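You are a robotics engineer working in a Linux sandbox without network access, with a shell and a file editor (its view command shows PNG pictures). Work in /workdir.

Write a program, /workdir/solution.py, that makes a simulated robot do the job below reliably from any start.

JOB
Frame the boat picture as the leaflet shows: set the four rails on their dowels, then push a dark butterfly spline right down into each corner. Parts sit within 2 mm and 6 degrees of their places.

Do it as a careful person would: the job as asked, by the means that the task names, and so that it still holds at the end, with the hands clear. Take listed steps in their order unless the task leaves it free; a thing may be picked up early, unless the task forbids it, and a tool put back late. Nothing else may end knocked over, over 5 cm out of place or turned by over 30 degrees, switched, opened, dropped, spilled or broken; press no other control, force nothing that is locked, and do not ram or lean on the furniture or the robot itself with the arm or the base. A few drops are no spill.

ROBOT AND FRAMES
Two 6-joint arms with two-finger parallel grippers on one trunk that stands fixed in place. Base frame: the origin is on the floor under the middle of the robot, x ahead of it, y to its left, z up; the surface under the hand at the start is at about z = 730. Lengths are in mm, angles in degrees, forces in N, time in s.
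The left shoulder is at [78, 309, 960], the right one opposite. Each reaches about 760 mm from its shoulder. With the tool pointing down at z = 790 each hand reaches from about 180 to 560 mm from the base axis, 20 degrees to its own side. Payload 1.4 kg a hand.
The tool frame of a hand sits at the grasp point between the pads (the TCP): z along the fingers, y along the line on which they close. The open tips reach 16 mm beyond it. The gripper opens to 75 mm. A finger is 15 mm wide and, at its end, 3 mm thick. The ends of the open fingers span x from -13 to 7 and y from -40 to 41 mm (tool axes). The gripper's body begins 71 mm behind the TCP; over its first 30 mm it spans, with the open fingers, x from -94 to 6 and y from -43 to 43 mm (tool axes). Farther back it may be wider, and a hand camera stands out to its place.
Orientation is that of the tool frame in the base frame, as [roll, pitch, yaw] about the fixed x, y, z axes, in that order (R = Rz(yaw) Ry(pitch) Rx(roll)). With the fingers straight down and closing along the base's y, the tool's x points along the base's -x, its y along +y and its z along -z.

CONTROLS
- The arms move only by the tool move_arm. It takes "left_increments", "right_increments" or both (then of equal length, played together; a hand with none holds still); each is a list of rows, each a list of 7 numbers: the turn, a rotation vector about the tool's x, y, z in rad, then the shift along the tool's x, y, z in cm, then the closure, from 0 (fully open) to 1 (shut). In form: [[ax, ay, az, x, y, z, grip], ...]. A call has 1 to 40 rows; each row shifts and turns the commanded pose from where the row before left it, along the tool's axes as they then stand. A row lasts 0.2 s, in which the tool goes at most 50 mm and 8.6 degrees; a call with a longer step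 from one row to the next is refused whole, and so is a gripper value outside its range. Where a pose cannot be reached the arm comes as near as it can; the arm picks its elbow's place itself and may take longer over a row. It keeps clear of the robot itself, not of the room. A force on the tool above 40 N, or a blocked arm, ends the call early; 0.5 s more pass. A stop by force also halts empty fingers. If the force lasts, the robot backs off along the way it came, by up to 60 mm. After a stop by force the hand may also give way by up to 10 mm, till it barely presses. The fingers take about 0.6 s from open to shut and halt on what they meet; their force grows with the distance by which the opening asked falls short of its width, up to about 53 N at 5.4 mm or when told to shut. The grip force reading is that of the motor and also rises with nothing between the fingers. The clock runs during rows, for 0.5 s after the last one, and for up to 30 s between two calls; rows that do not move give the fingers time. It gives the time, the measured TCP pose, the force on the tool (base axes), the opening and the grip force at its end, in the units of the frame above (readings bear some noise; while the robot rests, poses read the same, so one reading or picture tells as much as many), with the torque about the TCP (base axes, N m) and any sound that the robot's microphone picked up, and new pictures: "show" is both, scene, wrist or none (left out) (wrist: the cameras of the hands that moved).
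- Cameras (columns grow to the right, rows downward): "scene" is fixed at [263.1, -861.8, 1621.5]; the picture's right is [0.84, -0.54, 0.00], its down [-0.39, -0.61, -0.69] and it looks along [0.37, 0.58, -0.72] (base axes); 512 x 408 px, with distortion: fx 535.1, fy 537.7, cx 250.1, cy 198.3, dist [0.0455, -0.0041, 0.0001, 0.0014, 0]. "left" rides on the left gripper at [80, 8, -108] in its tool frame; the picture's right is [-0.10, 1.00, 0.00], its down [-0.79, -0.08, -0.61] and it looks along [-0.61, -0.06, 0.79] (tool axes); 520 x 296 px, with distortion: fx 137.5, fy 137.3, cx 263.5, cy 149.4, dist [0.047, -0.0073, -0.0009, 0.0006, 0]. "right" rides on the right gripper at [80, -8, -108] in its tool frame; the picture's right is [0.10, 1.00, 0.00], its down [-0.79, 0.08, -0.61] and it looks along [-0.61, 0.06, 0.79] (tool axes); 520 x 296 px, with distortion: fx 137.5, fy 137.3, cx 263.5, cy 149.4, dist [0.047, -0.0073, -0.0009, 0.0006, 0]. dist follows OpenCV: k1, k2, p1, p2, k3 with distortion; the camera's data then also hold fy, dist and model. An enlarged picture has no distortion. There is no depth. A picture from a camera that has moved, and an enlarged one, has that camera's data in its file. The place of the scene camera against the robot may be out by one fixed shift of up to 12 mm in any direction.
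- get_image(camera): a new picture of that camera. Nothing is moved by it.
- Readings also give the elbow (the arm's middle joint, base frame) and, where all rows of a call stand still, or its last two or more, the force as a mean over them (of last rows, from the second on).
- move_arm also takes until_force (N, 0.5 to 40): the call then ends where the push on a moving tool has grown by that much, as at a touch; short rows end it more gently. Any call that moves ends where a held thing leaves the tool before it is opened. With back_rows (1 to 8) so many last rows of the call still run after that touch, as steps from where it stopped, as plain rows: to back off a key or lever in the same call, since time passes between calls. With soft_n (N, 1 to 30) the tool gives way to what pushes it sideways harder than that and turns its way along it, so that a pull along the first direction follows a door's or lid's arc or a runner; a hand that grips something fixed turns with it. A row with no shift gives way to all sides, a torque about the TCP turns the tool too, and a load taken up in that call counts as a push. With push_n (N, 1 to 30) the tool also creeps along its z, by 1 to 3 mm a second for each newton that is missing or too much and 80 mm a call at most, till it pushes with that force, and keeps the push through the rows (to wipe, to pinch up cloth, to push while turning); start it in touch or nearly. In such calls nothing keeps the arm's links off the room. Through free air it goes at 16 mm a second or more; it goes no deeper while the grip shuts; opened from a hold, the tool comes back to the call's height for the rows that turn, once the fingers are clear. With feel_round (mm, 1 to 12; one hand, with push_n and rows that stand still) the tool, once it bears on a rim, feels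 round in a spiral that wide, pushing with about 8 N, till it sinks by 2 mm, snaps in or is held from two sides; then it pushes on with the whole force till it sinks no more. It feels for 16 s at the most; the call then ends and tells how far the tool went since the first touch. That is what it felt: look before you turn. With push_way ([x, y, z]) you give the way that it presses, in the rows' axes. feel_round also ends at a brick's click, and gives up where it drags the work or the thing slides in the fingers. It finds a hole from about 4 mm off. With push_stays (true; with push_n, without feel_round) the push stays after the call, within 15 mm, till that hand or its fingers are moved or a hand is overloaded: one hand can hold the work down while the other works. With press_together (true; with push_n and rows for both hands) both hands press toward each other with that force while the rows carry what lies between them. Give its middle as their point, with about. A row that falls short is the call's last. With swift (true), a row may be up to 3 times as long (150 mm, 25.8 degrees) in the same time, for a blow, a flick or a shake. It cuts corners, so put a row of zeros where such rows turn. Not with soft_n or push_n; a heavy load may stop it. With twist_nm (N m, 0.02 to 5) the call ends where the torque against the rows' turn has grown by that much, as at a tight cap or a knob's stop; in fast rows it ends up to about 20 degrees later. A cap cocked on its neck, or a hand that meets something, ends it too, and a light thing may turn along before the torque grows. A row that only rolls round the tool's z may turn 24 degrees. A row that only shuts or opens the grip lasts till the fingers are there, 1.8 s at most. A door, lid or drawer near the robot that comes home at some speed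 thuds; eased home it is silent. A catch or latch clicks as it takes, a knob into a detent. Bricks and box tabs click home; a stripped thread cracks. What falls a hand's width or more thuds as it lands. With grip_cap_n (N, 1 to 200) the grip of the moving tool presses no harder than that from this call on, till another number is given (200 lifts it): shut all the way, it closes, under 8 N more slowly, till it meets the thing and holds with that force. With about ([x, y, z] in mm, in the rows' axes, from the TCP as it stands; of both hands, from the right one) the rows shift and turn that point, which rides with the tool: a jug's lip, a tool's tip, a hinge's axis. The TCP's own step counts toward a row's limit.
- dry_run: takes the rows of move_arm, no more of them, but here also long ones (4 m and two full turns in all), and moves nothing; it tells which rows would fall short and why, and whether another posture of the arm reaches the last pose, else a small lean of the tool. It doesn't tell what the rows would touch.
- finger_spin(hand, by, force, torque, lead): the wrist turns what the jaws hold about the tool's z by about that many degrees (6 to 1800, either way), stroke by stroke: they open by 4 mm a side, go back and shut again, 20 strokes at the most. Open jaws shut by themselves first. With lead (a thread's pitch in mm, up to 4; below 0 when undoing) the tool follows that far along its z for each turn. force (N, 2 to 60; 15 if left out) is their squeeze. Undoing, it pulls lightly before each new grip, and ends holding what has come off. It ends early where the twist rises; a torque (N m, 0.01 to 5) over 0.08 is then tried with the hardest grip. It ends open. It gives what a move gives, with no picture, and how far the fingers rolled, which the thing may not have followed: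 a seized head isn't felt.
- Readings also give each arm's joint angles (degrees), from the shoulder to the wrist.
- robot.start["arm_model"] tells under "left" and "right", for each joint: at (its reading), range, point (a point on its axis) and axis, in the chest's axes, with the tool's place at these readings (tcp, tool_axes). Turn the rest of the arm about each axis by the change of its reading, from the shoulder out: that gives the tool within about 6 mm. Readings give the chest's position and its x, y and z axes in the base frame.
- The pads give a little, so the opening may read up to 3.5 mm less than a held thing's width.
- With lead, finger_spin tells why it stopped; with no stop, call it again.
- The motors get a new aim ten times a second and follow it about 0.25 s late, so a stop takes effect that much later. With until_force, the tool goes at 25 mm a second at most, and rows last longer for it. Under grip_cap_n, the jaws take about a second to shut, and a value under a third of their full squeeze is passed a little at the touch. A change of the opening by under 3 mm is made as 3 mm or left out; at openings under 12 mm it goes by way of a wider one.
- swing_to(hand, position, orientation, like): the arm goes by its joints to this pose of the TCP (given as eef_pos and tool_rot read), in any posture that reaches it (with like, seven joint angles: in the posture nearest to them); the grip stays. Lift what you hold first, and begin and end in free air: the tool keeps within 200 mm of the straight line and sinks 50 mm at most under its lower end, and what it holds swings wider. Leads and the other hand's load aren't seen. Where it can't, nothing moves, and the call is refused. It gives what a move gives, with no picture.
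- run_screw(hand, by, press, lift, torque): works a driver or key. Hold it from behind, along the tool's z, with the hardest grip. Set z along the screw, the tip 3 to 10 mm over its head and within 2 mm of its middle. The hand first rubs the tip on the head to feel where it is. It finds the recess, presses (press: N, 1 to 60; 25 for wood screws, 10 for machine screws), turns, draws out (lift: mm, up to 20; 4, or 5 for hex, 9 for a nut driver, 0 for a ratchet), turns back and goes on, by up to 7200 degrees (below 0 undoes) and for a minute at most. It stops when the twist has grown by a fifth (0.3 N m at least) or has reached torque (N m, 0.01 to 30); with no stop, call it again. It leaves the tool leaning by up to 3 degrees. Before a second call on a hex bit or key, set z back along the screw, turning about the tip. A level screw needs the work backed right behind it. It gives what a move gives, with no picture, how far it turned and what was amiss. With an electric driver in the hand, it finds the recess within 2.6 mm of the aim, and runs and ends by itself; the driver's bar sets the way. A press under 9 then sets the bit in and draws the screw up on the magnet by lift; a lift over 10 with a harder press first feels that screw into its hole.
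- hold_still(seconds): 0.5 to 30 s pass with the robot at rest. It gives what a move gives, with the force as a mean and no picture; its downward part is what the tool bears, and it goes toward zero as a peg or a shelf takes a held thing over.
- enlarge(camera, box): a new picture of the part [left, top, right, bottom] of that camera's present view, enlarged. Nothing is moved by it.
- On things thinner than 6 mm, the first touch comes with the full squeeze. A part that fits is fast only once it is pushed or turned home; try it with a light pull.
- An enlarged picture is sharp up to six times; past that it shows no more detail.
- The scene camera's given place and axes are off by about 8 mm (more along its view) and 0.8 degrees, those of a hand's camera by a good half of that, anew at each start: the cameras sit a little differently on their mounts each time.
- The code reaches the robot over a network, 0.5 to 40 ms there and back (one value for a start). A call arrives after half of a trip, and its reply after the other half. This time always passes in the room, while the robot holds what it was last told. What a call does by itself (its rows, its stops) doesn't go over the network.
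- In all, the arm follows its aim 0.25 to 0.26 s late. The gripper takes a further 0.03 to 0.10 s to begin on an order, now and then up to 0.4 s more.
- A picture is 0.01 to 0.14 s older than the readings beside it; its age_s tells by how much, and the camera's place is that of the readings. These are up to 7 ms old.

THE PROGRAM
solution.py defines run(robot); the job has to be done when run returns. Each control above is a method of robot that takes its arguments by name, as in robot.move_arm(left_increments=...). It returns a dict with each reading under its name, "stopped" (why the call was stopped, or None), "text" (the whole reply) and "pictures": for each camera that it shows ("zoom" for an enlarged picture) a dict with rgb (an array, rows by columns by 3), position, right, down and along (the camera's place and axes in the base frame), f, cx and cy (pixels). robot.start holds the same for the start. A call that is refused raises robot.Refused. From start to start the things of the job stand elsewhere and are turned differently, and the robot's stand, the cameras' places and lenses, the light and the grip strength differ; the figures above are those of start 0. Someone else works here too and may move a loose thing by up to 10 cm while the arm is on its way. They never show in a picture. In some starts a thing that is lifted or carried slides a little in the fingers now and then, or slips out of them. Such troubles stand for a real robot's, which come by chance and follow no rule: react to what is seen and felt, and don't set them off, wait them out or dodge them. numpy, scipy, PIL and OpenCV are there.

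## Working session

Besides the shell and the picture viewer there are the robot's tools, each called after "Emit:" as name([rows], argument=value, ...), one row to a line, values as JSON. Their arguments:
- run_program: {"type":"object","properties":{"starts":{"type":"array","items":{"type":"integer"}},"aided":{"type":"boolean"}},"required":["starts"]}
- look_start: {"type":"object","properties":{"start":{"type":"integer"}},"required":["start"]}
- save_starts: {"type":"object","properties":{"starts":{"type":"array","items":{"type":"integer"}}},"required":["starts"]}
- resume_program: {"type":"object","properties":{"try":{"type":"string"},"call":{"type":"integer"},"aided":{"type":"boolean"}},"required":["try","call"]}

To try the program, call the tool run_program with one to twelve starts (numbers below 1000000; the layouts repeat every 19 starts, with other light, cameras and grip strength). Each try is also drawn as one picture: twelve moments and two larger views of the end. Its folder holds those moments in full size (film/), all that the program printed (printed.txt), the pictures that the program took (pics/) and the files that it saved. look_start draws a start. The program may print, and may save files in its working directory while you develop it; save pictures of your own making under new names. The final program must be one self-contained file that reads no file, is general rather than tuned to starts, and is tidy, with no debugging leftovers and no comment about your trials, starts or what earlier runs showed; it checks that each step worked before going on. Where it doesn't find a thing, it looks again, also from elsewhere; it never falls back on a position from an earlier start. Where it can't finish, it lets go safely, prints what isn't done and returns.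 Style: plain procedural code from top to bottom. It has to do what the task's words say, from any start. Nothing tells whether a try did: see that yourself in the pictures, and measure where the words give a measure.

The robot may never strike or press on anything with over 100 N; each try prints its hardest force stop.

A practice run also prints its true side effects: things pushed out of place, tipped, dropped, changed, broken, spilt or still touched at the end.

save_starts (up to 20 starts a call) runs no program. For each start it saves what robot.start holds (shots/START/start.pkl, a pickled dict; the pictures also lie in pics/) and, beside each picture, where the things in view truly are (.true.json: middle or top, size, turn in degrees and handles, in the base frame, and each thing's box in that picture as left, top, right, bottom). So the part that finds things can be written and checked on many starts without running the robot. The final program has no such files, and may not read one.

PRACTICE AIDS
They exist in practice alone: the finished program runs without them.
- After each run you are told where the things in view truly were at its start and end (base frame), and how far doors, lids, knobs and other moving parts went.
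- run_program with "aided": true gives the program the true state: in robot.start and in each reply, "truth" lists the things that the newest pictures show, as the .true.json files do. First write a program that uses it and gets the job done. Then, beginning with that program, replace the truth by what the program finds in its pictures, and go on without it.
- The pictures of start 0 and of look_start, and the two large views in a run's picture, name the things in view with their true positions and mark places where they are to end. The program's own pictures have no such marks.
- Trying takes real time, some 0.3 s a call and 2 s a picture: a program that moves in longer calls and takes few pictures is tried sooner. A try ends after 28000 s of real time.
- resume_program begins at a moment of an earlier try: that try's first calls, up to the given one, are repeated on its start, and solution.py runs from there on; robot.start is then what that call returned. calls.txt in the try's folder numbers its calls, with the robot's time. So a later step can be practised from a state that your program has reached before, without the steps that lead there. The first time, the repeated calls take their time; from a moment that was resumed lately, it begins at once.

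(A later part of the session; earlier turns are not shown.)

```bash
cd /workdir && ls && ls src && wc -l src/*.py && cat mk.sh && cat nt.sh && cat ed.py
```

```text
b1.py
b2.py
b3.py
ba.py
d1.py
dev_tail.py
dg.py
dump.py
dv.py
e10.py
e11.py
e12.py
e13.py
e14.py
e15.py
e16.py
e17.py
e18.py
e19.py
e2.py
e20.py
e21.py
e22.py
e23.py
e3.py
e4.py
e5.py
e6.py
e7.py
e8.py
e9.py
ed.py
fl.py
g1.py
g10.py
g11.py
g2.py
g3.py
g4.py
g5.py
g6.py
g7.py
g8.py
g9.py
grab.py
h1.py
j1.py
k1.py
k2.py
kin.py
lay.py
ld.py
lint.py
lu.py
m1.py
m2.py
mk.sh
nt.sh
p1.py
p2.py
p3.py
pic.py
pics
pp.py
q1.py
q10.py
q2.py
q3.py
q4.py
q5.py
q6.py
q7.py
q8.py
q9.py
replay.py
res.py
rp.py
runs
sheet.py
shots
sol.py
solution.py
src
st.py
st2.py
st3.py
st4.py
stage1.py
stage2.py
start0
state.py
t1.py
t2.py
t3.py
t4.py
t5.py
t6.py
t7.py
t8.py
t9.py
trk.py
tw.py
v
ver
w1.py
w2.py
w3.py
w4.py
w5.py
w6.py
xlib.py
y1.py
y2.py
y3.py
y4.py
y5.py
y6.py
z1.py
z2.py
z3.py
z4.py
z5.py
z6.py
z7.py
z8.py
a_head.py
b_arm.py
c_cam.py
d_shapes.py
e_look.py
f_find.py
g_plan.py
h_do.py
z_run.py
  107 src/a_head.py
  233 src/b_arm.py
  208 src/c_cam.py
  110 src/d_shapes.py
  275 src/e_look.py
  323 src/f_find.py
  306 src/g_plan.py
  372 src/h_do.py
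   91 src/z_run.py
 2025 total
cat src/*.py | grep -v '#dev$' > sol.py
cat src/*.py dev_tail.py > solution.py
# nt.sh RUN START [from to]: digest of the notes
f=$(printf "runs/%03d_start%s/notes.txt" $1 $2)
if [ -n "$3" ]; then awk -v a=$3 -v b=$4 '$1>=a && $1<=b' $f | uniq | cut -c1-${5:-170}
else grep -vE "settle|slide|  picture|lower|in hand|line up|sighting|pressed|fingers" $f | cut -c1-150; fi
def sub(f,a,b):
    f='/workdir/src/'+f+'.py' if '/' not in f else f
    s=open(f).read(); assert s.count(a)==1,(f,a,s.count(a)); open(f,'w').write(s.replace(a,b))
def func(f,name,new):
    """replace a whole top-level function"""
    import re
    f='/workdir/src/'+f+'.py'
    s=open(f).read(); m=re.search(r'^def '+name+r'\(.*?(?=^\S|\Z)',s,re.S|re.M); assert m,(f,name)
    m=re.search(r'^def '+name+r'\(.*?\n(?=\n\n\S|\n*\Z)',s,re.S|re.M)
    new=new.strip('\n')
    open(f,'w').write(s[:m.start()]+(new+'\n'+s[m.end():] if new else s[m.end()+2:]))
```

```bash
cd /workdir && cat src/h_do.py
```

```text
# ---------------------------------------------------------------- handling

MITRE_ROOM = 0.45     # a short rail goes in this far outward, to clear the long rails' ends


def grasp(hand, goal, width):
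    """Lower the open fingers round a thing and shut them. True if they hold something of its width."""
    if not (settle(hand, raised(goal, 17), 1.5) and settle(hand, goal, 1)):
        return False
    set_opening(hand, 0)
    note("  shut", opening(hand), width, (tool_pose(hand) - goal)[:3, 3], W.now[hand + "_contact_force"])  #dev
    return width - 6 < opening(hand) < width + 4


def let_go(hand, width):
    """Open the fingers and draw them up along their pads, so as not to lift what leans on them."""
    set_opening(hand, width)
    W.held, closing = None, aimed_pose(hand)[:3, 1]
    push(hand, HOVER * unit((0, 0, 1) - closing[2] * closing))


def tow_picture(plan):
    """Pull the picture some way toward where both arms can work on it, after clearing its way."""
    note("tow", plan.hand, plan.pitch, plan.cost, plan.gain, plan.pull, plan.handle, len(plan.struck), plan.end)  #dev
    if plan.struck:
        clear_one_of(plan.struck)
        return
    hand, W.tows = plan.hand, W.tows + 1
    set_opening(hand, plan.width + 14)
    if travel(hand, raised(W.picture @ plan.hold, HOVER)) and see_picture(hand):
        goal = W.picture @ plan.hold
        pull = plan.pull * min(1, (150 - 2 * plan.pitch) / np.linalg.norm(plan.pull))
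        while np.linalg.norm(pull) > 10 and (clearance(shifted(goal, pull), plan.width, [STAND]) < 0
                                             or not within_reach(hand, shifted(goal, pull), 0)):
            pull *= 0.9
        if grasp(hand, goal, plan.width):
            slide(hand, pull)
            W.picture = shifted(W.picture, flat((tool_pose(hand) - goal)[:3, 3]))
            W.place += 1
        let_go(hand, plan.width + 14)
    find_picture(hand)
    look_around(hand, W.picture[:3, 3] - (110, 0, 0))


def measure_grip(views):
    """Fit the held part, which may have slid in the fingers. False if it isn't seen."""
    held, tool = W.held, views[0].tool
    rail = held.kind in RAILS
    guesses = (tool @ pose(ry(turn), (along, 0, down)) @ held.in_hand for along, down, turn in itertools.product(
        (0, -7, 7, -14, 14) if rail else (0, -3, 3), (0, 4), (0, -10, 10, -22, 22)))
    best = first_good(itertools.chain(
        [fit(views, EDGES[held.kind], tool @ held.in_hand, 2.5 if rail else 1.5, (9, 9, 9, 2, 5, 5))],
        (fit(views, EDGES[held.kind], guess, 4 if rail else 2) for guess in guesses)))
    note("    in hand", best.score, best.hits, to_vector(inv(held.in_hand) @ inv(tool) @ best.T) * DEG)  #dev
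    if best.score > 0.65:
        held.in_hand = inv(tool) @ best.T
    return best.score > 0.65


def sits_still(views):
    """Whether the held part is as it was in the fingers. Against a dark pocket a spline's
    distance can't be told, so only a change across the line of sight counts."""
    if W.held.kind in RAILS:
        return measure_grip(views)
    expected = views[0].tool @ W.held.in_hand
    result = fit(views, EDGES["spline"], expected, 1.5, (1, 1, 1, 2, 5, 5))
    aside = np.cross((result.T - expected)[:3, 3], unit((expected - views[0].T)[:3, 3]))
    note("    still", result.score, result.hits, np.linalg.norm(aside), to_vector(inv(expected) @ result.T) * DEG)  #dev
    return result.score > 0.62 and np.linalg.norm(aside) < 0.6


def holding(hand):
    """Whether a part is still in the hand; if it has slipped out, remember where."""
    if W.held and opening(hand) < 4:
        note("LOST", tool_pose(hand)[:3, 3])  #dev
        print(f"A {NAMES[W.held.kind]} slipped out of the {hand} hand.")
        T = tool_pose(hand) @ W.held.in_hand
        W.held, W.fallen, W.fallen_along = None, T[:3, 3], T[:3, 0]
    return W.held is not None


def held_views(hand, margin):
    return close_views(hand, W.held.kind, tool_pose(hand) @ W.held.in_hand, margin)


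def pick_up(hand, part, grip):
    """Take a loose part with a grip and lift it. True if it is in the hand."""
    note("pick", hand, part.kind, part.T[:3, 3], grip.cost, grip.opening, to_vector(pose(rx(180)) @ grip.hold) * DEG)  #dev
    set_opening(hand, grip.opening)
    planned = part.T
    if not (travel(hand, raised(part.T @ grip.hold, HOVER)) and refit(hand, part)):
        return False
    goal = pose(rz(bearing((part.T @ grip.hold)[:, 1]) - bearing((planned @ grip.hold)[:, 1])) @ planned[:3, :3],
                part.T[:3, 3]) @ grip.hold
    distance, angle = apart(part.T, planned)
    if distance > 12 or angle > 40 or slack(hand, goal) < -3:
        return False
    if not grasp(hand, goal, grip.width):
        let_go(hand, grip.opening)
        return False
    forget(part)
    W.held = SimpleNamespace(hand=hand, kind=part.kind, in_hand=squeezed(inv(tool_pose(hand)) @ part.T, grip.axis),
                             width=grip.width, origin=goal, attempts=part.attempts)
    lift(hand, HOVER + 10)
    if holding(hand):
        measure_grip(held_views(hand, 10))
    return holding(hand)


def set_down(hand):
    """Put the held part down on a free place, or else back where it was. False if it slipped out."""
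    held, blocked = W.held, []
    for attempt in range(7):
        places = [T for T in free_places(hand, held.kind) if all(apart(T, tried)[0] > 40 for tried in blocked)]
        way = way_down(hand, held.kind, held.in_hand, held.width, places)
        goal = way[0] if way else held.origin
        there = apart(aimed_pose(hand), raised(goal, HOVER))[0] < 15
        arrived = travel(hand, raised(goal, HOVER))
        if not holding(hand):
            return False
        if not arrived:
            continue
        if not there and attempt < 3:
            point = (goal @ held.in_hand)[:3, 3]
            measure_grip(held_views(hand, 10))
            take_stock(snap(hand, square(point, 130)), point, 130)
            continue
        note("set down", (goal @ held.in_hand)[:3, 3], way and way[1])  #dev
        if settle(hand, raised(goal, 10), 1.5) and settle(hand, raised(goal, 1), 1.5):
            lift(hand, -2.5)
        if (tool_pose(hand) - goal)[2, 3] < 5 or attempt == 6:
            break
        blocked.append(goal @ held.in_hand)
        lift(hand, HOVER)
    if not holding(hand):
        return False
    T = tool_pose(hand) @ held.in_hand
    if held.kind in RAILS and tilt(T[:3, 2]) > 30:
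        W.fallen = T[:3, 3]
    else:
        W.parts.append(SimpleNamespace(kind=held.kind, T=straightened(held.kind, T), score=0.5, attempts=held.attempts))
    let_go(hand, held.width + 12)
    return True


def misplacement(kind, T, slot):
    """How far a part's holes, or the corners of its foot, are beside and above their places in a slot."""
    probes = np.array([(sign * HOLE_AT.get(kind, 10), 0, -HALF_SIZE[kind][2]) for sign in (1, -1)])
    off = apply(inv(slot) @ T, probes) - probes
    return np.linalg.norm(off[:, :2], axis=1).max(), off[:, 2].min(), off[:, 2].max()


def line_up(hand, slot):
    """Steer the held part by sight as it sinks toward its slot; going one way only keeps the joints'
    friction steady. Gives the slot's pose once the part hangs right over it, or None."""
    low = (tool_pose(hand) @ W.held.in_hand - W.picture @ slot)[2, 3]
    for step in range(18):
        if low < DOWEL_TOP + 1.5:
            lift(hand, 13)
            low += 11
        height = low - max(2.2, 0.55 * (low - 17))
        if not (nudge(hand, raised(W.picture @ slot, height) @ inv(W.held.in_hand)) and holding(hand)):
            return None
        views = held_views(hand, 30)
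        result = sits_still(views) and first_good(fit_picture(views, W.picture, reach) for reach in (5, 2.4))
        if not result:
            return None
        level = rz(bearing(result.T[:, 0]))
        W.picture = pose(level, apply(result.T, slot[:3, 3]) - level @ slot[:3, 3])
        beside, low, _ = misplacement(W.held.kind, views[0].tool @ W.held.in_hand, W.picture @ slot)
        note("   line up", beside, low, to_vector(inv(W.picture @ slot) @ views[0].tool @ W.held.in_hand) * DEG)  #dev
        if beside < 0.65 + 0.03 * step and low < 21.5:
            return W.picture @ slot
    return None


def lower_into(hand, target):
    """Let the lined-up part down into its slot. False if it stands on the rim instead."""
    def height():
        return (tool_pose(hand) @ W.held.in_hand - target)[2, 3]

    tips = apply(tool_pose(hand), FINGER_OUTLINE)[:, 2].min() - height() - W.picture[2, 3]
    end = max(DOWEL_TOP + 1.5 - tips, 0) if W.held.kind == "spline" else -0.5
    for goal in (9, 8, end, end, end):
        aim = (aimed_pose(hand) - tool_pose(hand))[2, 3]
        if height() > goal + 1.5 and aim > -6.5 and not lift(hand, max(goal - height(), -10), 2):
            return False
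        note("   lower", to_vector(inv(target) @ tool_pose(hand) @ W.held.in_hand) * DEG, (aimed_pose(hand) - tool_pose(hand))[:3, 3], W.now[hand + "_contact_force"])  #dev
        if goal == 8 and height() > 11.5:
            return False
    return height() < max(end + 3, 6)


def put_in(hand):
    """Put the held part into a slot. Gives the slot's index, or None with the part perhaps still held."""
    kind = W.held.kind
    for _ in range(7):
        way = holding(hand) and way_in(hand, kind, W.held.in_hand, W.held.width, margin=0)
        if not way:
            return None
        index, W.held.in_hand = way
        slot = SLOTS[kind][index] @ pose(None, (0, MITRE_ROOM * (kind == "short"), 0))
        note("put in", kind, index)  #dev
        if not (travel(hand, raised(W.picture @ slot, HOVER) @ inv(W.held.in_hand)) and holding(hand)):
            continue
        if not see_picture(hand):
            find_picture(hand)
            continue
        if not measure_grip(held_views(hand, 10)):
            continue
        target = line_up(hand, slot)
        if target is not None and lower_into(hand, target) or not holding(hand):
            let_go(hand, 2 * HALF_SIZE[kind][int(kind in RAILS)] + 7)
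            return index
        lift(hand, 25)
    return None


def inspect(hand, kind, index):
    """Measure a part in its slot from where the hand is: its pose and its misplacement, or None."""
    views = close_views(hand, kind, W.picture @ SLOTS[kind][index], 30)
    picture = first_good(fit_picture(views, W.picture, reach) for reach in (5, 2.4))
    if picture is None:
        return None
    slot = picture.T @ SLOTS[kind][index]
    blockers = blocking([(other_kind, picture.T @ SLOTS[other_kind][at])
                         for other_kind, at in W.seated - {(kind, index)}])
    best = first_good((fit(views, EDGES[kind], raised(slot, height), 2.4 if kind in RAILS else 1.5, (9, 9, 9, 2, 5, 5),
                           blockers) for height in (0, 3, 7, 11, 14)), 0.9)
    best = right_way_round(views, kind, best, blockers)
    if kind == "spline":      # its distance shows less well than that it stands in line with its pocket
        ray = unit((best.T - views[0].T)[:3, 3])
        best.T = shifted(best.T, ray * np.clip(flat((slot - best.T)[:3, 3]) @ ray / (1.02 - ray[2] ** 2), -7, 7))
    note("inspect", kind, index, best.score, best.hits, misplacement(kind, best.T, slot), to_vector(inv(slot) @ best.T) * DEG, tilt((best.T - views[0].T)[:3, 3]))  #dev
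    return (best.T, *misplacement(kind, best.T, slot)) if best.score > 0.6 else None


def press(hand, kind, index, proud, newtons):
    """Push a part that stands proud of its slot straight down with the shut fingertips. True if it took the force."""
    slot, options = W.picture @ SLOTS[kind][index], []
    top = raised(slot, HALF_SIZE[kind][2] + proud)[:3, 3]
    for pitch, turn in itertools.product(range(-24, 25, 8), range(0, 360, 30)):
        tool = tips_at(pointing_down(bearing(slot[:, 1]) + turn, pitch), pitch, 0, top)
        if within_reach(hand, tool, 4) and clearance(tool, 0, [STAND]) > 0:
            options.append((abs(pitch + 6) + 40 * bool(turn % 180) + 0.1 * apart(tool, aimed_pose(hand))[1], tool))
    if not options:
        return False
    hold = inv(W.picture) @ min(options, key=lambda entry: entry[0])[1]
    set_opening(hand, 0)
    if not (travel(hand, raised(W.picture @ hold, 30)) and see_picture(hand)):
        return False
    goal, force = W.picture @ hold, 0
    if settle(hand, raised(goal, 12), 2) and settle(hand, raised(goal, 4), 1.5):
        idle = W.now[hand + "_contact_force"][2]
        for _ in range(3 + int(newtons / 3 + proud / 2)):
            aside = flat((goal - tool_pose(hand))[:3, 3])
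            if force > newtons or not push(hand, 0.4 * aside - (0, 0, 3), 1.5):
                break
            force = W.now[hand + "_contact_force"][2] - idle
            note("  pressed", (tool_pose(hand) - goal)[:3, 3], apart(tool_pose(hand), goal)[1], (aimed_pose(hand) - goal)[:3, 3], W.now[hand + "_contact_force"])  #dev
    lift(hand, HOVER + 10)
    return force > newtons


def confirm(hand, kind, index, looking=True):
    """Check that a part sits right down in its slot; looking tells whether the hand is over it already.
    A spline is pushed home first, and so is a rail that stands proud, harder each time.
    A part that still doesn't sit is a loose one again."""
    last, pushes = None, 0
    W.seated.add((kind, index))
    for attempt in range(5):
        if attempt or not looking:
            look_at(hand, apply(W.picture, SLOTS[kind][index][:3, 3]), 200, attempt - looking, slant=32)
        found = inspect(hand, kind, index) if see_picture(hand) or find_picture(hand) else None
        if found is None:
            continue
        last, beside, low, high = found
        if beside < 1.8 and high < 1.5 and (kind in RAILS or (kind, index) in W.pushed):
            return True
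        if beside < 2.5 and low < 12.5 and attempt < 4 and press(hand, kind, index, max(low, 0), 16 + 4 * pushes):
            W.pushed.add((kind, index))
            pushes += 1
    W.seated.discard((kind, index))
    W.pushed.discard((kind, index))
    if last is None:
        W.fallen = apply(W.picture, SLOTS[kind][index][:3, 3])
    else:
        W.parts.append(SimpleNamespace(kind=kind, T=last, score=0.5, attempts=0))
    return False


def rake(hand, rail):
    """Pull a rail that is beyond grasping toward the arm, after clearing its way."""
    hook = hooks(hand, rail)
    if hook is None:
        return False
    tool, way = hook
    length = np.clip(beyond_base(hand, rail.T[:3, 3]) - 525, 30, 100)
    while length > 25 and in_the_way(rail, way * length, 19):
        length -= 4
    blockers = in_the_way(rail, way * length, 19)
    note("rake", rail.T[:3, 3], tilt(tool[:3, 2]), length, way, len(blockers))  #dev
    if blockers:
        return clear_one_of(blockers)
    set_opening(hand, 0)
    planned = rail.T
    if not (travel(hand, raised(tool, HOVER)) and refit(hand, rail)) or apart(rail.T, planned)[0] > 10:
        return False
    goal = shifted(tool, (rail.T - planned)[:3, 3])
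    if settle(hand, raised(goal, 16), 1.5) and settle(hand, goal, 1.2):
        slide(hand, way * (length + 8))
        push(hand, -5 * way)
    lift(hand, HOVER)
    forget(rail)
    look_around(hand, planned[:3, 3] + way * length)
    find_boards()
    return True


def hand_for(part):
    """The hand on a part's side; the hands take turns at a stubborn part that both can reach."""
    hand = nearer_hand(part.T[:3, 3])
    if part.attempts > 2 and part.attempts % 2 and beyond_base(other(hand), part.T[:3, 3]) < 560:
        return other(hand)
    return hand


def clear_away(part):
    """Move a part to a free place near its arm, standing as it should."""
    hand = hand_for(part)
    grip = grip_for_setting_aside(hand, part)
    if grip is not None:
        return pick_up(hand, part, grip) and set_down(hand)
    if part.kind in RAILS and beyond_base(hand, part.T[:3, 3]) > 525:
        return rake(hand, part)
    neighbours = [known for known in W.parts if known is not part and distances(part.T[:3, 3], *part_box(known)) < 60]
    for known in neighbours:
        grip = examine(known) and grip_for_setting_aside(hand, known)
        if grip:
            return pick_up(hand, known, grip) and set_down(hand)
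    return False


def clear_one_of(parts):
    part = min(parts, key=lambda part: part.attempts)
    part.attempts += 1
    return examine(part) and clear_away(part)


def work_on(part, due):
    """Put a loose part in if it is due and can go straight there; else bring it to where it can."""
    part.attempts += 1
    if not examine(part):
        return
    hand = hand_for(part)
    for index in open_slots(part.kind):
        offs = [misplacement(part.kind, T, W.picture @ SLOTS[part.kind][index]) for T in turned_ways(part.kind, part.T)]
        if any(beside < 2.5 and high < 4 for beside, _, high in offs):
            forget(part)
            confirm(hand, part.kind, index, looking=False)
            return
    grip = grip_for_slot(hand, part) if due else None
    if grip is None:
        clear_away(part)
    elif pick_up(hand, part, grip):
        index = put_in(hand)
        if index is not None:
            confirm(hand, part.kind, index)
        elif holding(hand):
            set_down(hand)
```

```bash
cd /workdir && cat src/a_head.py src/b_arm.py src/z_run.py
```

```text
"""Frame the boat picture: four rails onto their dowels, then a spline into each corner.

Lengths are in mm and angles in degrees. Poses are 4 x 4 matrices in the base frame.
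Everything is found with the hand cameras, by fitting the edges of the parts' shapes.
"""
import functools
import itertools
import math
from types import SimpleNamespace

import cv2
import numpy as np
from scipy.ndimage import gaussian_filter1d

HANDS = ("left", "right")
SIDE = {"left": 1, "right": -1}

# The robot and all that is learnt about the scene during one run.
W = SimpleNamespace()


# ---------------------------------------------------------------- poses

def rx(deg):
    c, s = math.cos(math.radians(deg)), math.sin(math.radians(deg))
    return np.array([[1, 0, 0], [0, c, -s], [0, s, c]])


def ry(deg):
    c, s = math.cos(math.radians(deg)), math.sin(math.radians(deg))
    return np.array([[c, 0, s], [0, 1, 0], [-s, 0, c]])


def rz(deg):
    c, s = math.cos(math.radians(deg)), math.sin(math.radians(deg))
    return np.array([[c, -s, 0], [s, c, 0], [0, 0, 1]])


def pose(R=None, p=(0, 0, 0)):
    T = np.eye(4)
    if R is not None:
        T[:3, :3] = R
    T[:3, 3] = p
    return T


def inv(T):
    return pose(T[:3, :3].T, -T[:3, :3].T @ T[:3, 3])


def apply(T, points):
    return np.asarray(points, float) @ T[:3, :3].T + T[:3, 3]


def shifted(T, by):
    return pose(T[:3, :3], T[:3, 3] + by)


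def raised(T, by):
    return shifted(T, (0, 0, by))


def from_vector(v):
    """Pose from a shift and a rotation vector (rad)."""
    return pose(cv2.Rodrigues(np.array(v[3:], float))[0], v[:3])


def to_vector(T):
    R = T[:3, :3]
    axis = np.array([R[2, 1] - R[1, 2], R[0, 2] - R[2, 0], R[1, 0] - R[0, 1]]) / 2
    sine = np.linalg.norm(axis)
    return np.r_[T[:3, 3], axis * math.atan2(sine, (np.trace(R) - 1) / 2) / max(sine, 1e-12)]


def apart(A, B):
    """Distance and angle between two poses."""
    cosine = (np.trace(A[:3, :3].T @ B[:3, :3]) - 1) / 2
    return np.linalg.norm(A[:3, 3] - B[:3, 3]), math.degrees(math.acos(np.clip(cosine, -1, 1)))


def bearing(v):
    return math.degrees(math.atan2(v[1], v[0]))


def tilt(v):
    """Angle between a line and the vertical."""
    return math.degrees(math.atan2(math.hypot(v[0], v[1]), abs(v[2])))


def flat(v):
    return np.array([v[0], v[1], 0.0])


def unit(v):
    return np.asarray(v, float) / max(np.linalg.norm(v), 1e-9)


def lined_up(R, axis, way):
    """Axes turned a little, so that one of them lies along a way."""
    return cv2.Rodrigues(np.cross(R[:, axis], way) * np.sign(R[:, axis] @ way))[0] @ R


def pointing_down(yaw, pitch=0, roll=0):
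    """Tool axes with x along yaw; a positive pitch brings the camera's side down."""
    return rz(yaw) @ rx(180 + roll) @ ry(-pitch)


# ---------------------------------------------------------------- arms

UPPER_ARM, FOREARM, WRIST = 264.0, np.array([-60.0, 0, 245]), 74.0
FLANGE_TO_TCP = np.array([44, 0, 166.3])
STRAIGHTEST = 36.0       # the least angle that the elbow is given, so that the arm is never stretched out
FULL_OPENING = 75.0


def arm_base(hand):
    return W.chest + (60, 300 * SIDE[hand], 0)


def forward(hand, q):
    """Tool pose for the six joint angles."""
    R = rz(q[0])
    p = arm_base(hand) + R[:, 0] * 20
    R = R @ ry(q[1])
    p = p + R[:, 2] * UPPER_ARM
    R = R @ ry(q[2])
    p = p + R @ FOREARM
    R = R @ ry(q[3])
    p = p + R[:, 2] * WRIST
    R = R @ rx(q[4]) @ rz(q[5])
    return pose(R, p + R @ FLANGE_TO_TCP)


def joints_for(hand, T):
    """Joint angles for a tool pose; beyond the arm's length the elbow's angle goes on falling."""
    w = T[:3, 3] - T[:3, :3] @ FLANGE_TO_TCP - arm_base(hand)
    swing = bearing(w)
    M = rz(-swing) @ T[:3, :3]
    dip = math.atan2(M[0, 2], M[2, 2]) % (2 * math.pi)
    u = math.hypot(w[0], w[1]) - 20 - WRIST * math.sin(dip)
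    v = w[2] - WRIST * math.cos(dip)
    fore = math.hypot(FOREARM[0], FOREARM[2])
    cosine = (u * u + v * v - UPPER_ARM ** 2 - fore ** 2) / (2 * UPPER_ARM * fore)
    bend = math.acos(max(cosine, -1)) if cosine < 1 else 1 - cosine
    shoulder = math.atan2(u, v) - math.atan2(fore * math.sin(bend), UPPER_ARM + fore * math.cos(bend))
    elbow = bend + math.atan2(-FOREARM[0], FOREARM[2])
    side = math.asin(max(-1, min(1, -M[1, 2])))
    return np.r_[swing, np.degrees([shoulder, elbow, dip - shoulder - elbow, side, math.atan2(M[1, 0], M[1, 1])])]


def seat_error(hand, errors):
    """How the arm's base is shifted and tilted. Its errors are six joint offsets, a shift and a tilt."""
    base = pose(None, arm_base(hand))
    return base @ pose(rx(errors[9]) @ ry(errors[10]), errors[6:9]) @ inv(base)


def set_errors(hand, errors):
    W.errors[hand], W.unseat[hand] = errors, inv(seat_error(hand, errors))


def corrected(hand, read, q, errors):
    """The true pose of a tool that is read, or commanded, at a pose with the joint angles q."""
    return seat_error(hand, errors) @ forward(hand, q + errors[:6]) @ inv(forward(hand, q)) @ read


def motor_angles(hand, T):
    return joints_for(hand, W.unseat[hand] @ T) - W.errors[hand][:6]


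def slack(hand, T):
    """How many degrees the joints have to spare at a pose; below zero it is out of reach."""
    q = motor_angles(hand, T)
    return min(q[2] - W.straightest[hand] - 1, 150 - q[2], 85 - abs(q[3]), 70 - abs(q[4]), 115 - abs(q[5]))


def call(name, **arguments):
    """Use one of the robot's controls. Gives its reply, or None if it is refused."""
    try:
        reply = getattr(W.robot, name)(**arguments)
    except W.robot.Refused as refusal:
        print(f"The robot refused {name}: {refusal}")
        return None
    if "t" in reply:
        W.now = reply
    return reply


def read_pose(hand):
    roll, pitch, yaw = W.now[hand + "_tool_rot"]
    return pose(rz(yaw) @ ry(pitch) @ rx(roll), W.now[hand + "_eef_pos"])


def read_joints(hand):
    a, s = W.now[hand + "_joint angles"], -SIDE[hand]
    return np.array([s * a[0], a[1], a[3], a[4], s * (a[5] - 90), s * a[6]])


def tool_pose(hand):
    return corrected(hand, read_pose(hand), read_joints(hand), W.errors[hand])


def aimed_pose(hand):
    return corrected(hand, W.aim[hand], joints_for(hand, W.aim[hand]), W.errors[hand])


def opening(hand):
    return W.now[hand + "_gripper_width"]


def play(hand, aims, rest=1):
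    """Command the aims row by row. False if the robot stopped early or fell short."""
    rows, at = [], W.aim[hand]
    for aim in aims:
        v = to_vector(inv(at) @ aim)
        rows.append([*map(float, v[3:]), *map(float, v[:3] / 10), W.closure[hand]])
        at = aim
    rows += [[0.0] * 6 + [W.closure[hand]]] * rest
    for first in range(0, len(rows), 40):
        reply = call("move_arm", **{hand + "_increments": rows[first:first + 40]})
        if reply is None or reply["stopped"] or "out of reach" in reply["text"]:
            note("HALTED", reply and [l for l in reply["text"].split("\n") if "out of" in l])  #dev
            take_bearings(hand)
            return False
    W.aim[hand] = at
    return True


def take_bearings(hand):
    """After a halt the commanded pose isn't known, so command a pose outright, with the elbow well bent."""
    elbow = read_joints(hand)[2]
    if W.now.get("stopped") and elbow < W.straightest[hand] + 1:
        W.straightest[hand] = float(np.clip(elbow + 4, W.straightest[hand], STRAIGHTEST + 8))
    call("hold_still", seconds=0.5)
    W.aim[hand] = attainable(hand, read_pose(hand))
    reply = call("swing_to", hand=hand, position=W.aim[hand][:3, 3].tolist(), orientation=W.now[hand + "_tool_rot"],
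                 like=W.now[hand + "_joint angles"])
    if reply is None or reply["stopped"]:
        W.aim[hand] = read_pose(hand)


def attainable(hand, aim):
    """An aim, drawn in toward the arm and turned back from the wrist's stop as far as the joints need."""
    inward = -rz(joints_for(hand, aim)[0])[:, 0]
    for shift in np.arange(0, 220, 0.5):
        q = joints_for(hand, shifted(aim, shift * inward))
        if q[2] > W.straightest[hand] - 0.01 and q[3] < 87:
            return forward(hand, np.r_[q[:5], np.clip(q[5], -116.5, 116.5)])
    return aim


def path_to(hand, start, goal, speed):
    """Aims from start to goal: the wrist swings round the arm's base and the tool's height changes evenly."""
    goal = attainable(hand, goal)
    q0, q1 = joints_for(hand, start), joints_for(hand, goal)
    base = arm_base(hand)
    r0, r1 = (np.linalg.norm((apply(T, -FLANGE_TO_TCP) - base)[:2]) for T in (start, goal))
    count = max(1, math.ceil(apart(start, goal)[0] / speed))
    while True:
        aims = []
        for s in np.arange(1, count) / count:
            q = q0 + s * (q1 - q0)
            R = forward(hand, q)[:3, :3]
            p = base + rz(q[0])[:, 0] * (r0 + s * (r1 - r0)) + R @ FLANGE_TO_TCP
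            aims.append(attainable(hand, pose(R, (p[0], p[1], start[2, 3] + s * (goal[2, 3] - start[2, 3])))))
        aims.append(goal)
        steps = [apart(a, b) for a, b in zip([start] + aims, aims)]
        excess = max(max(d / 45, angle / min(8, speed / 4 + 1)) for d, angle in steps)
        if excess <= 1 or count > 150:
            return aims
        count = math.ceil(count * excess)


def aim_for(hand, goal):
    """What to command for a true pose. One beyond the arm's length is drawn in, at the same height and lean."""
    inward = -rz(motor_angles(hand, goal)[0])[:, 0]
    for shift in range(0, 300, 2):
        q = motor_angles(hand, shifted(goal, shift * inward))
        if q[2] > 20:
            break
    return forward(hand, q)


def move(hand, *goals, speed=30, rest=1):
    """Take the tool through the goals, at so many mm a row."""
    aims = [W.aim[hand]]
    for goal in goals:
        aims += path_to(hand, aims[-1], aim_for(hand, goal), speed)
    return play(hand, aims[1:], rest)


def nudge(hand, goal):
    """Shift the aim toward what the tool still lacks to a goal nearby. The last few mm count
    half, because the joints make up part of them by themselves."""
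    lack = to_vector(inv(tool_pose(hand)) @ goal)
    lack[:3] -= 0.45 * np.clip(lack[:3], -4, 4)
    lack[3:] *= 0.7
    return play(hand, path_to(hand, W.aim[hand], W.aim[hand] @ from_vector(lack), 6))


def settle(hand, goal, within=1.0):
    """Make up for friction and sag until the tool is at a goal. False if something is in its way."""
    for step in range(6):
        distance, angle = apart(tool_pose(hand), goal)
        note("      settle", (tool_pose(hand) - goal)[:3, 3], angle, (aimed_pose(hand) - goal)[:3, 3], W.now[hand + "_contact_force"])  #dev
        if max(distance, angle) < within + 0.3 * max(step - 1, 0):
            return True
        if not nudge(hand, goal) or apart(tool_pose(hand), aimed_pose(hand))[0] > 11:
            return False
    return apart(tool_pose(hand), goal)[0] < 5


def push(hand, shift, speed=8, rest=1):
    """Shift the aim, whatever the tool meets."""
    return play(hand, path_to(hand, W.aim[hand], shifted(W.aim[hand], shift), speed), rest)


def lift(hand, by, speed=8):
    return push(hand, (0, 0, by), speed)


def slide(hand, shift):
    """Drag what the fingers have along the table, then ease off the pull."""
    start, aim = tool_pose(hand)[:3, 3], W.aim[hand]
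    for _ in range(int(np.linalg.norm(shift) / 22) + 3):
        lack = start + shift - tool_pose(hand)[:3, 3]
        note("      slide", lack, apart(tool_pose(hand), aim)[1], W.now[hand + "_contact_force"], opening(hand))  #dev
        step = flat(lack) * min(1, 22 / max(np.linalg.norm(lack), 1)) + (0, 0, 0.6 * lack[2])
        if np.linalg.norm(lack) < 4:
            break
        if not push(hand, step, rest=0):
            return
    eased = shifted(aim, flat(tool_pose(hand)[:3, 3] - start) + (0, 0, (W.aim[hand] - aim)[2, 3]))
    play(hand, path_to(hand, W.aim[hand], eased, 8))


def set_opening(hand, width):
    W.closure[hand] = float(np.clip(1 - width / FULL_OPENING, 0, 1))
    play(hand, [], rest=3)


# ---------------------------------------------------------------- the job

def start_up(robot):
    W.__dict__.clear()
    W.robot, W.now = robot, robot.start
    W.chest = np.array(robot.start["chest position"], float)
    W.picture, W.sightings, W.place, W.misfit, W.tows = None, [], 0, 0, 0
    W.parts, W.seated, W.pushed, W.held = [], set(), set(), None
    W.fallen, W.fallen_along = None, np.zeros(3)
    W.boards, W.mistakes, W.surveys, W.surface = [], [], 0, np.zeros(MAP_SHAPE, np.float32)
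    W.errors, W.unseat, W.aim, W.closure, W.mount, W.wood = {}, {}, {}, {}, {}, {}
    W.straightest = dict.fromkeys(HANDS, STRAIGHTEST)
    W.dice = np.random.default_rng(0)
    for hand in HANDS:
        set_errors(hand, np.zeros(11))
        W.aim[hand], W.closure[hand] = read_pose(hand), 0.0
        W.mount[hand] = inv(read_pose(hand)) @ camera_pose(robot.start["pictures"][hand])


def calibrate():
    if not all(calibrate_camera(hand) for hand in HANDS):
        print("The hand cameras could not be calibrated.")
        return False
    for hand in HANDS:
        if not find_picture(hand, sight_picture):
            print("The boat picture was not found.")
            return False
        calibrate_arm(hand, 6)
    return True


def bring_picture_near(stuck):
    """Tow the picture if that helps. False if it stays where it is."""
    tolerance = -50 if stuck else 27 if W.seated else 15
    plan = plan_towing() if present_awkwardness() > tolerance and W.tows < 16 else None
    if plan is None or plan.gain < 6:
        return False
    tow_picture(plan)
    return True


def all_sit():
    """Look once more at each part in its slot."""
    def middle(slot):
        return apply(W.picture, SLOTS[slot[0]][slot[1]][:3, 3])

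    return all(confirm(nearer_hand(middle(slot)), *slot, looking=False)
               for slot in sorted(W.seated, key=lambda slot: middle(slot)[1]))


def assemble():
    """Work through the leaflet's order: long rails, short rails, splines."""
    calibrated_near = False
    for _ in range(70):
        due = next((kind for kind in KINDS if open_slots(kind)), None)
        if due is None:
            if all_sit():
                return
        elif W.fallen is not None:
            point, W.fallen = W.fallen, None
            for way in range(5):
                search_near(point, way)
        elif not loose(due) or (lacking() and W.surveys < 2):
            if W.surveys > 7:
                return
            survey()
        else:
            strays = [part for part in W.parts if part.score and on_the_picture(part) and part.attempts < 8]
            part = min(strays or loose(due), key=lambda part: (part.attempts // 4, -part.T[1, 3]))
            if not strays and bring_picture_near(stuck=part.attempts > 4):
                continue
            if not calibrated_near:
                calibrated_near = True
                for hand in HANDS:
                    calibrate_arm(hand, 4)
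            work_on(part, part.kind == due)


def run(robot):
    start_up(robot)
    try:
        if calibrate():
            assemble()
    except Exception as error:
        print(f"The work ended early: {error!r}")
    if W.held and holding(W.held.hand):
        set_down(W.held.hand)
    for hand in HANDS:
        stow(hand)
    missing = [f"{len(open_slots(kind))} {NAMES[kind]}(s)" for kind in KINDS if open_slots(kind)]
    print("Not in place: " + ", ".join(missing) + "." if missing else "The picture is framed.")
```

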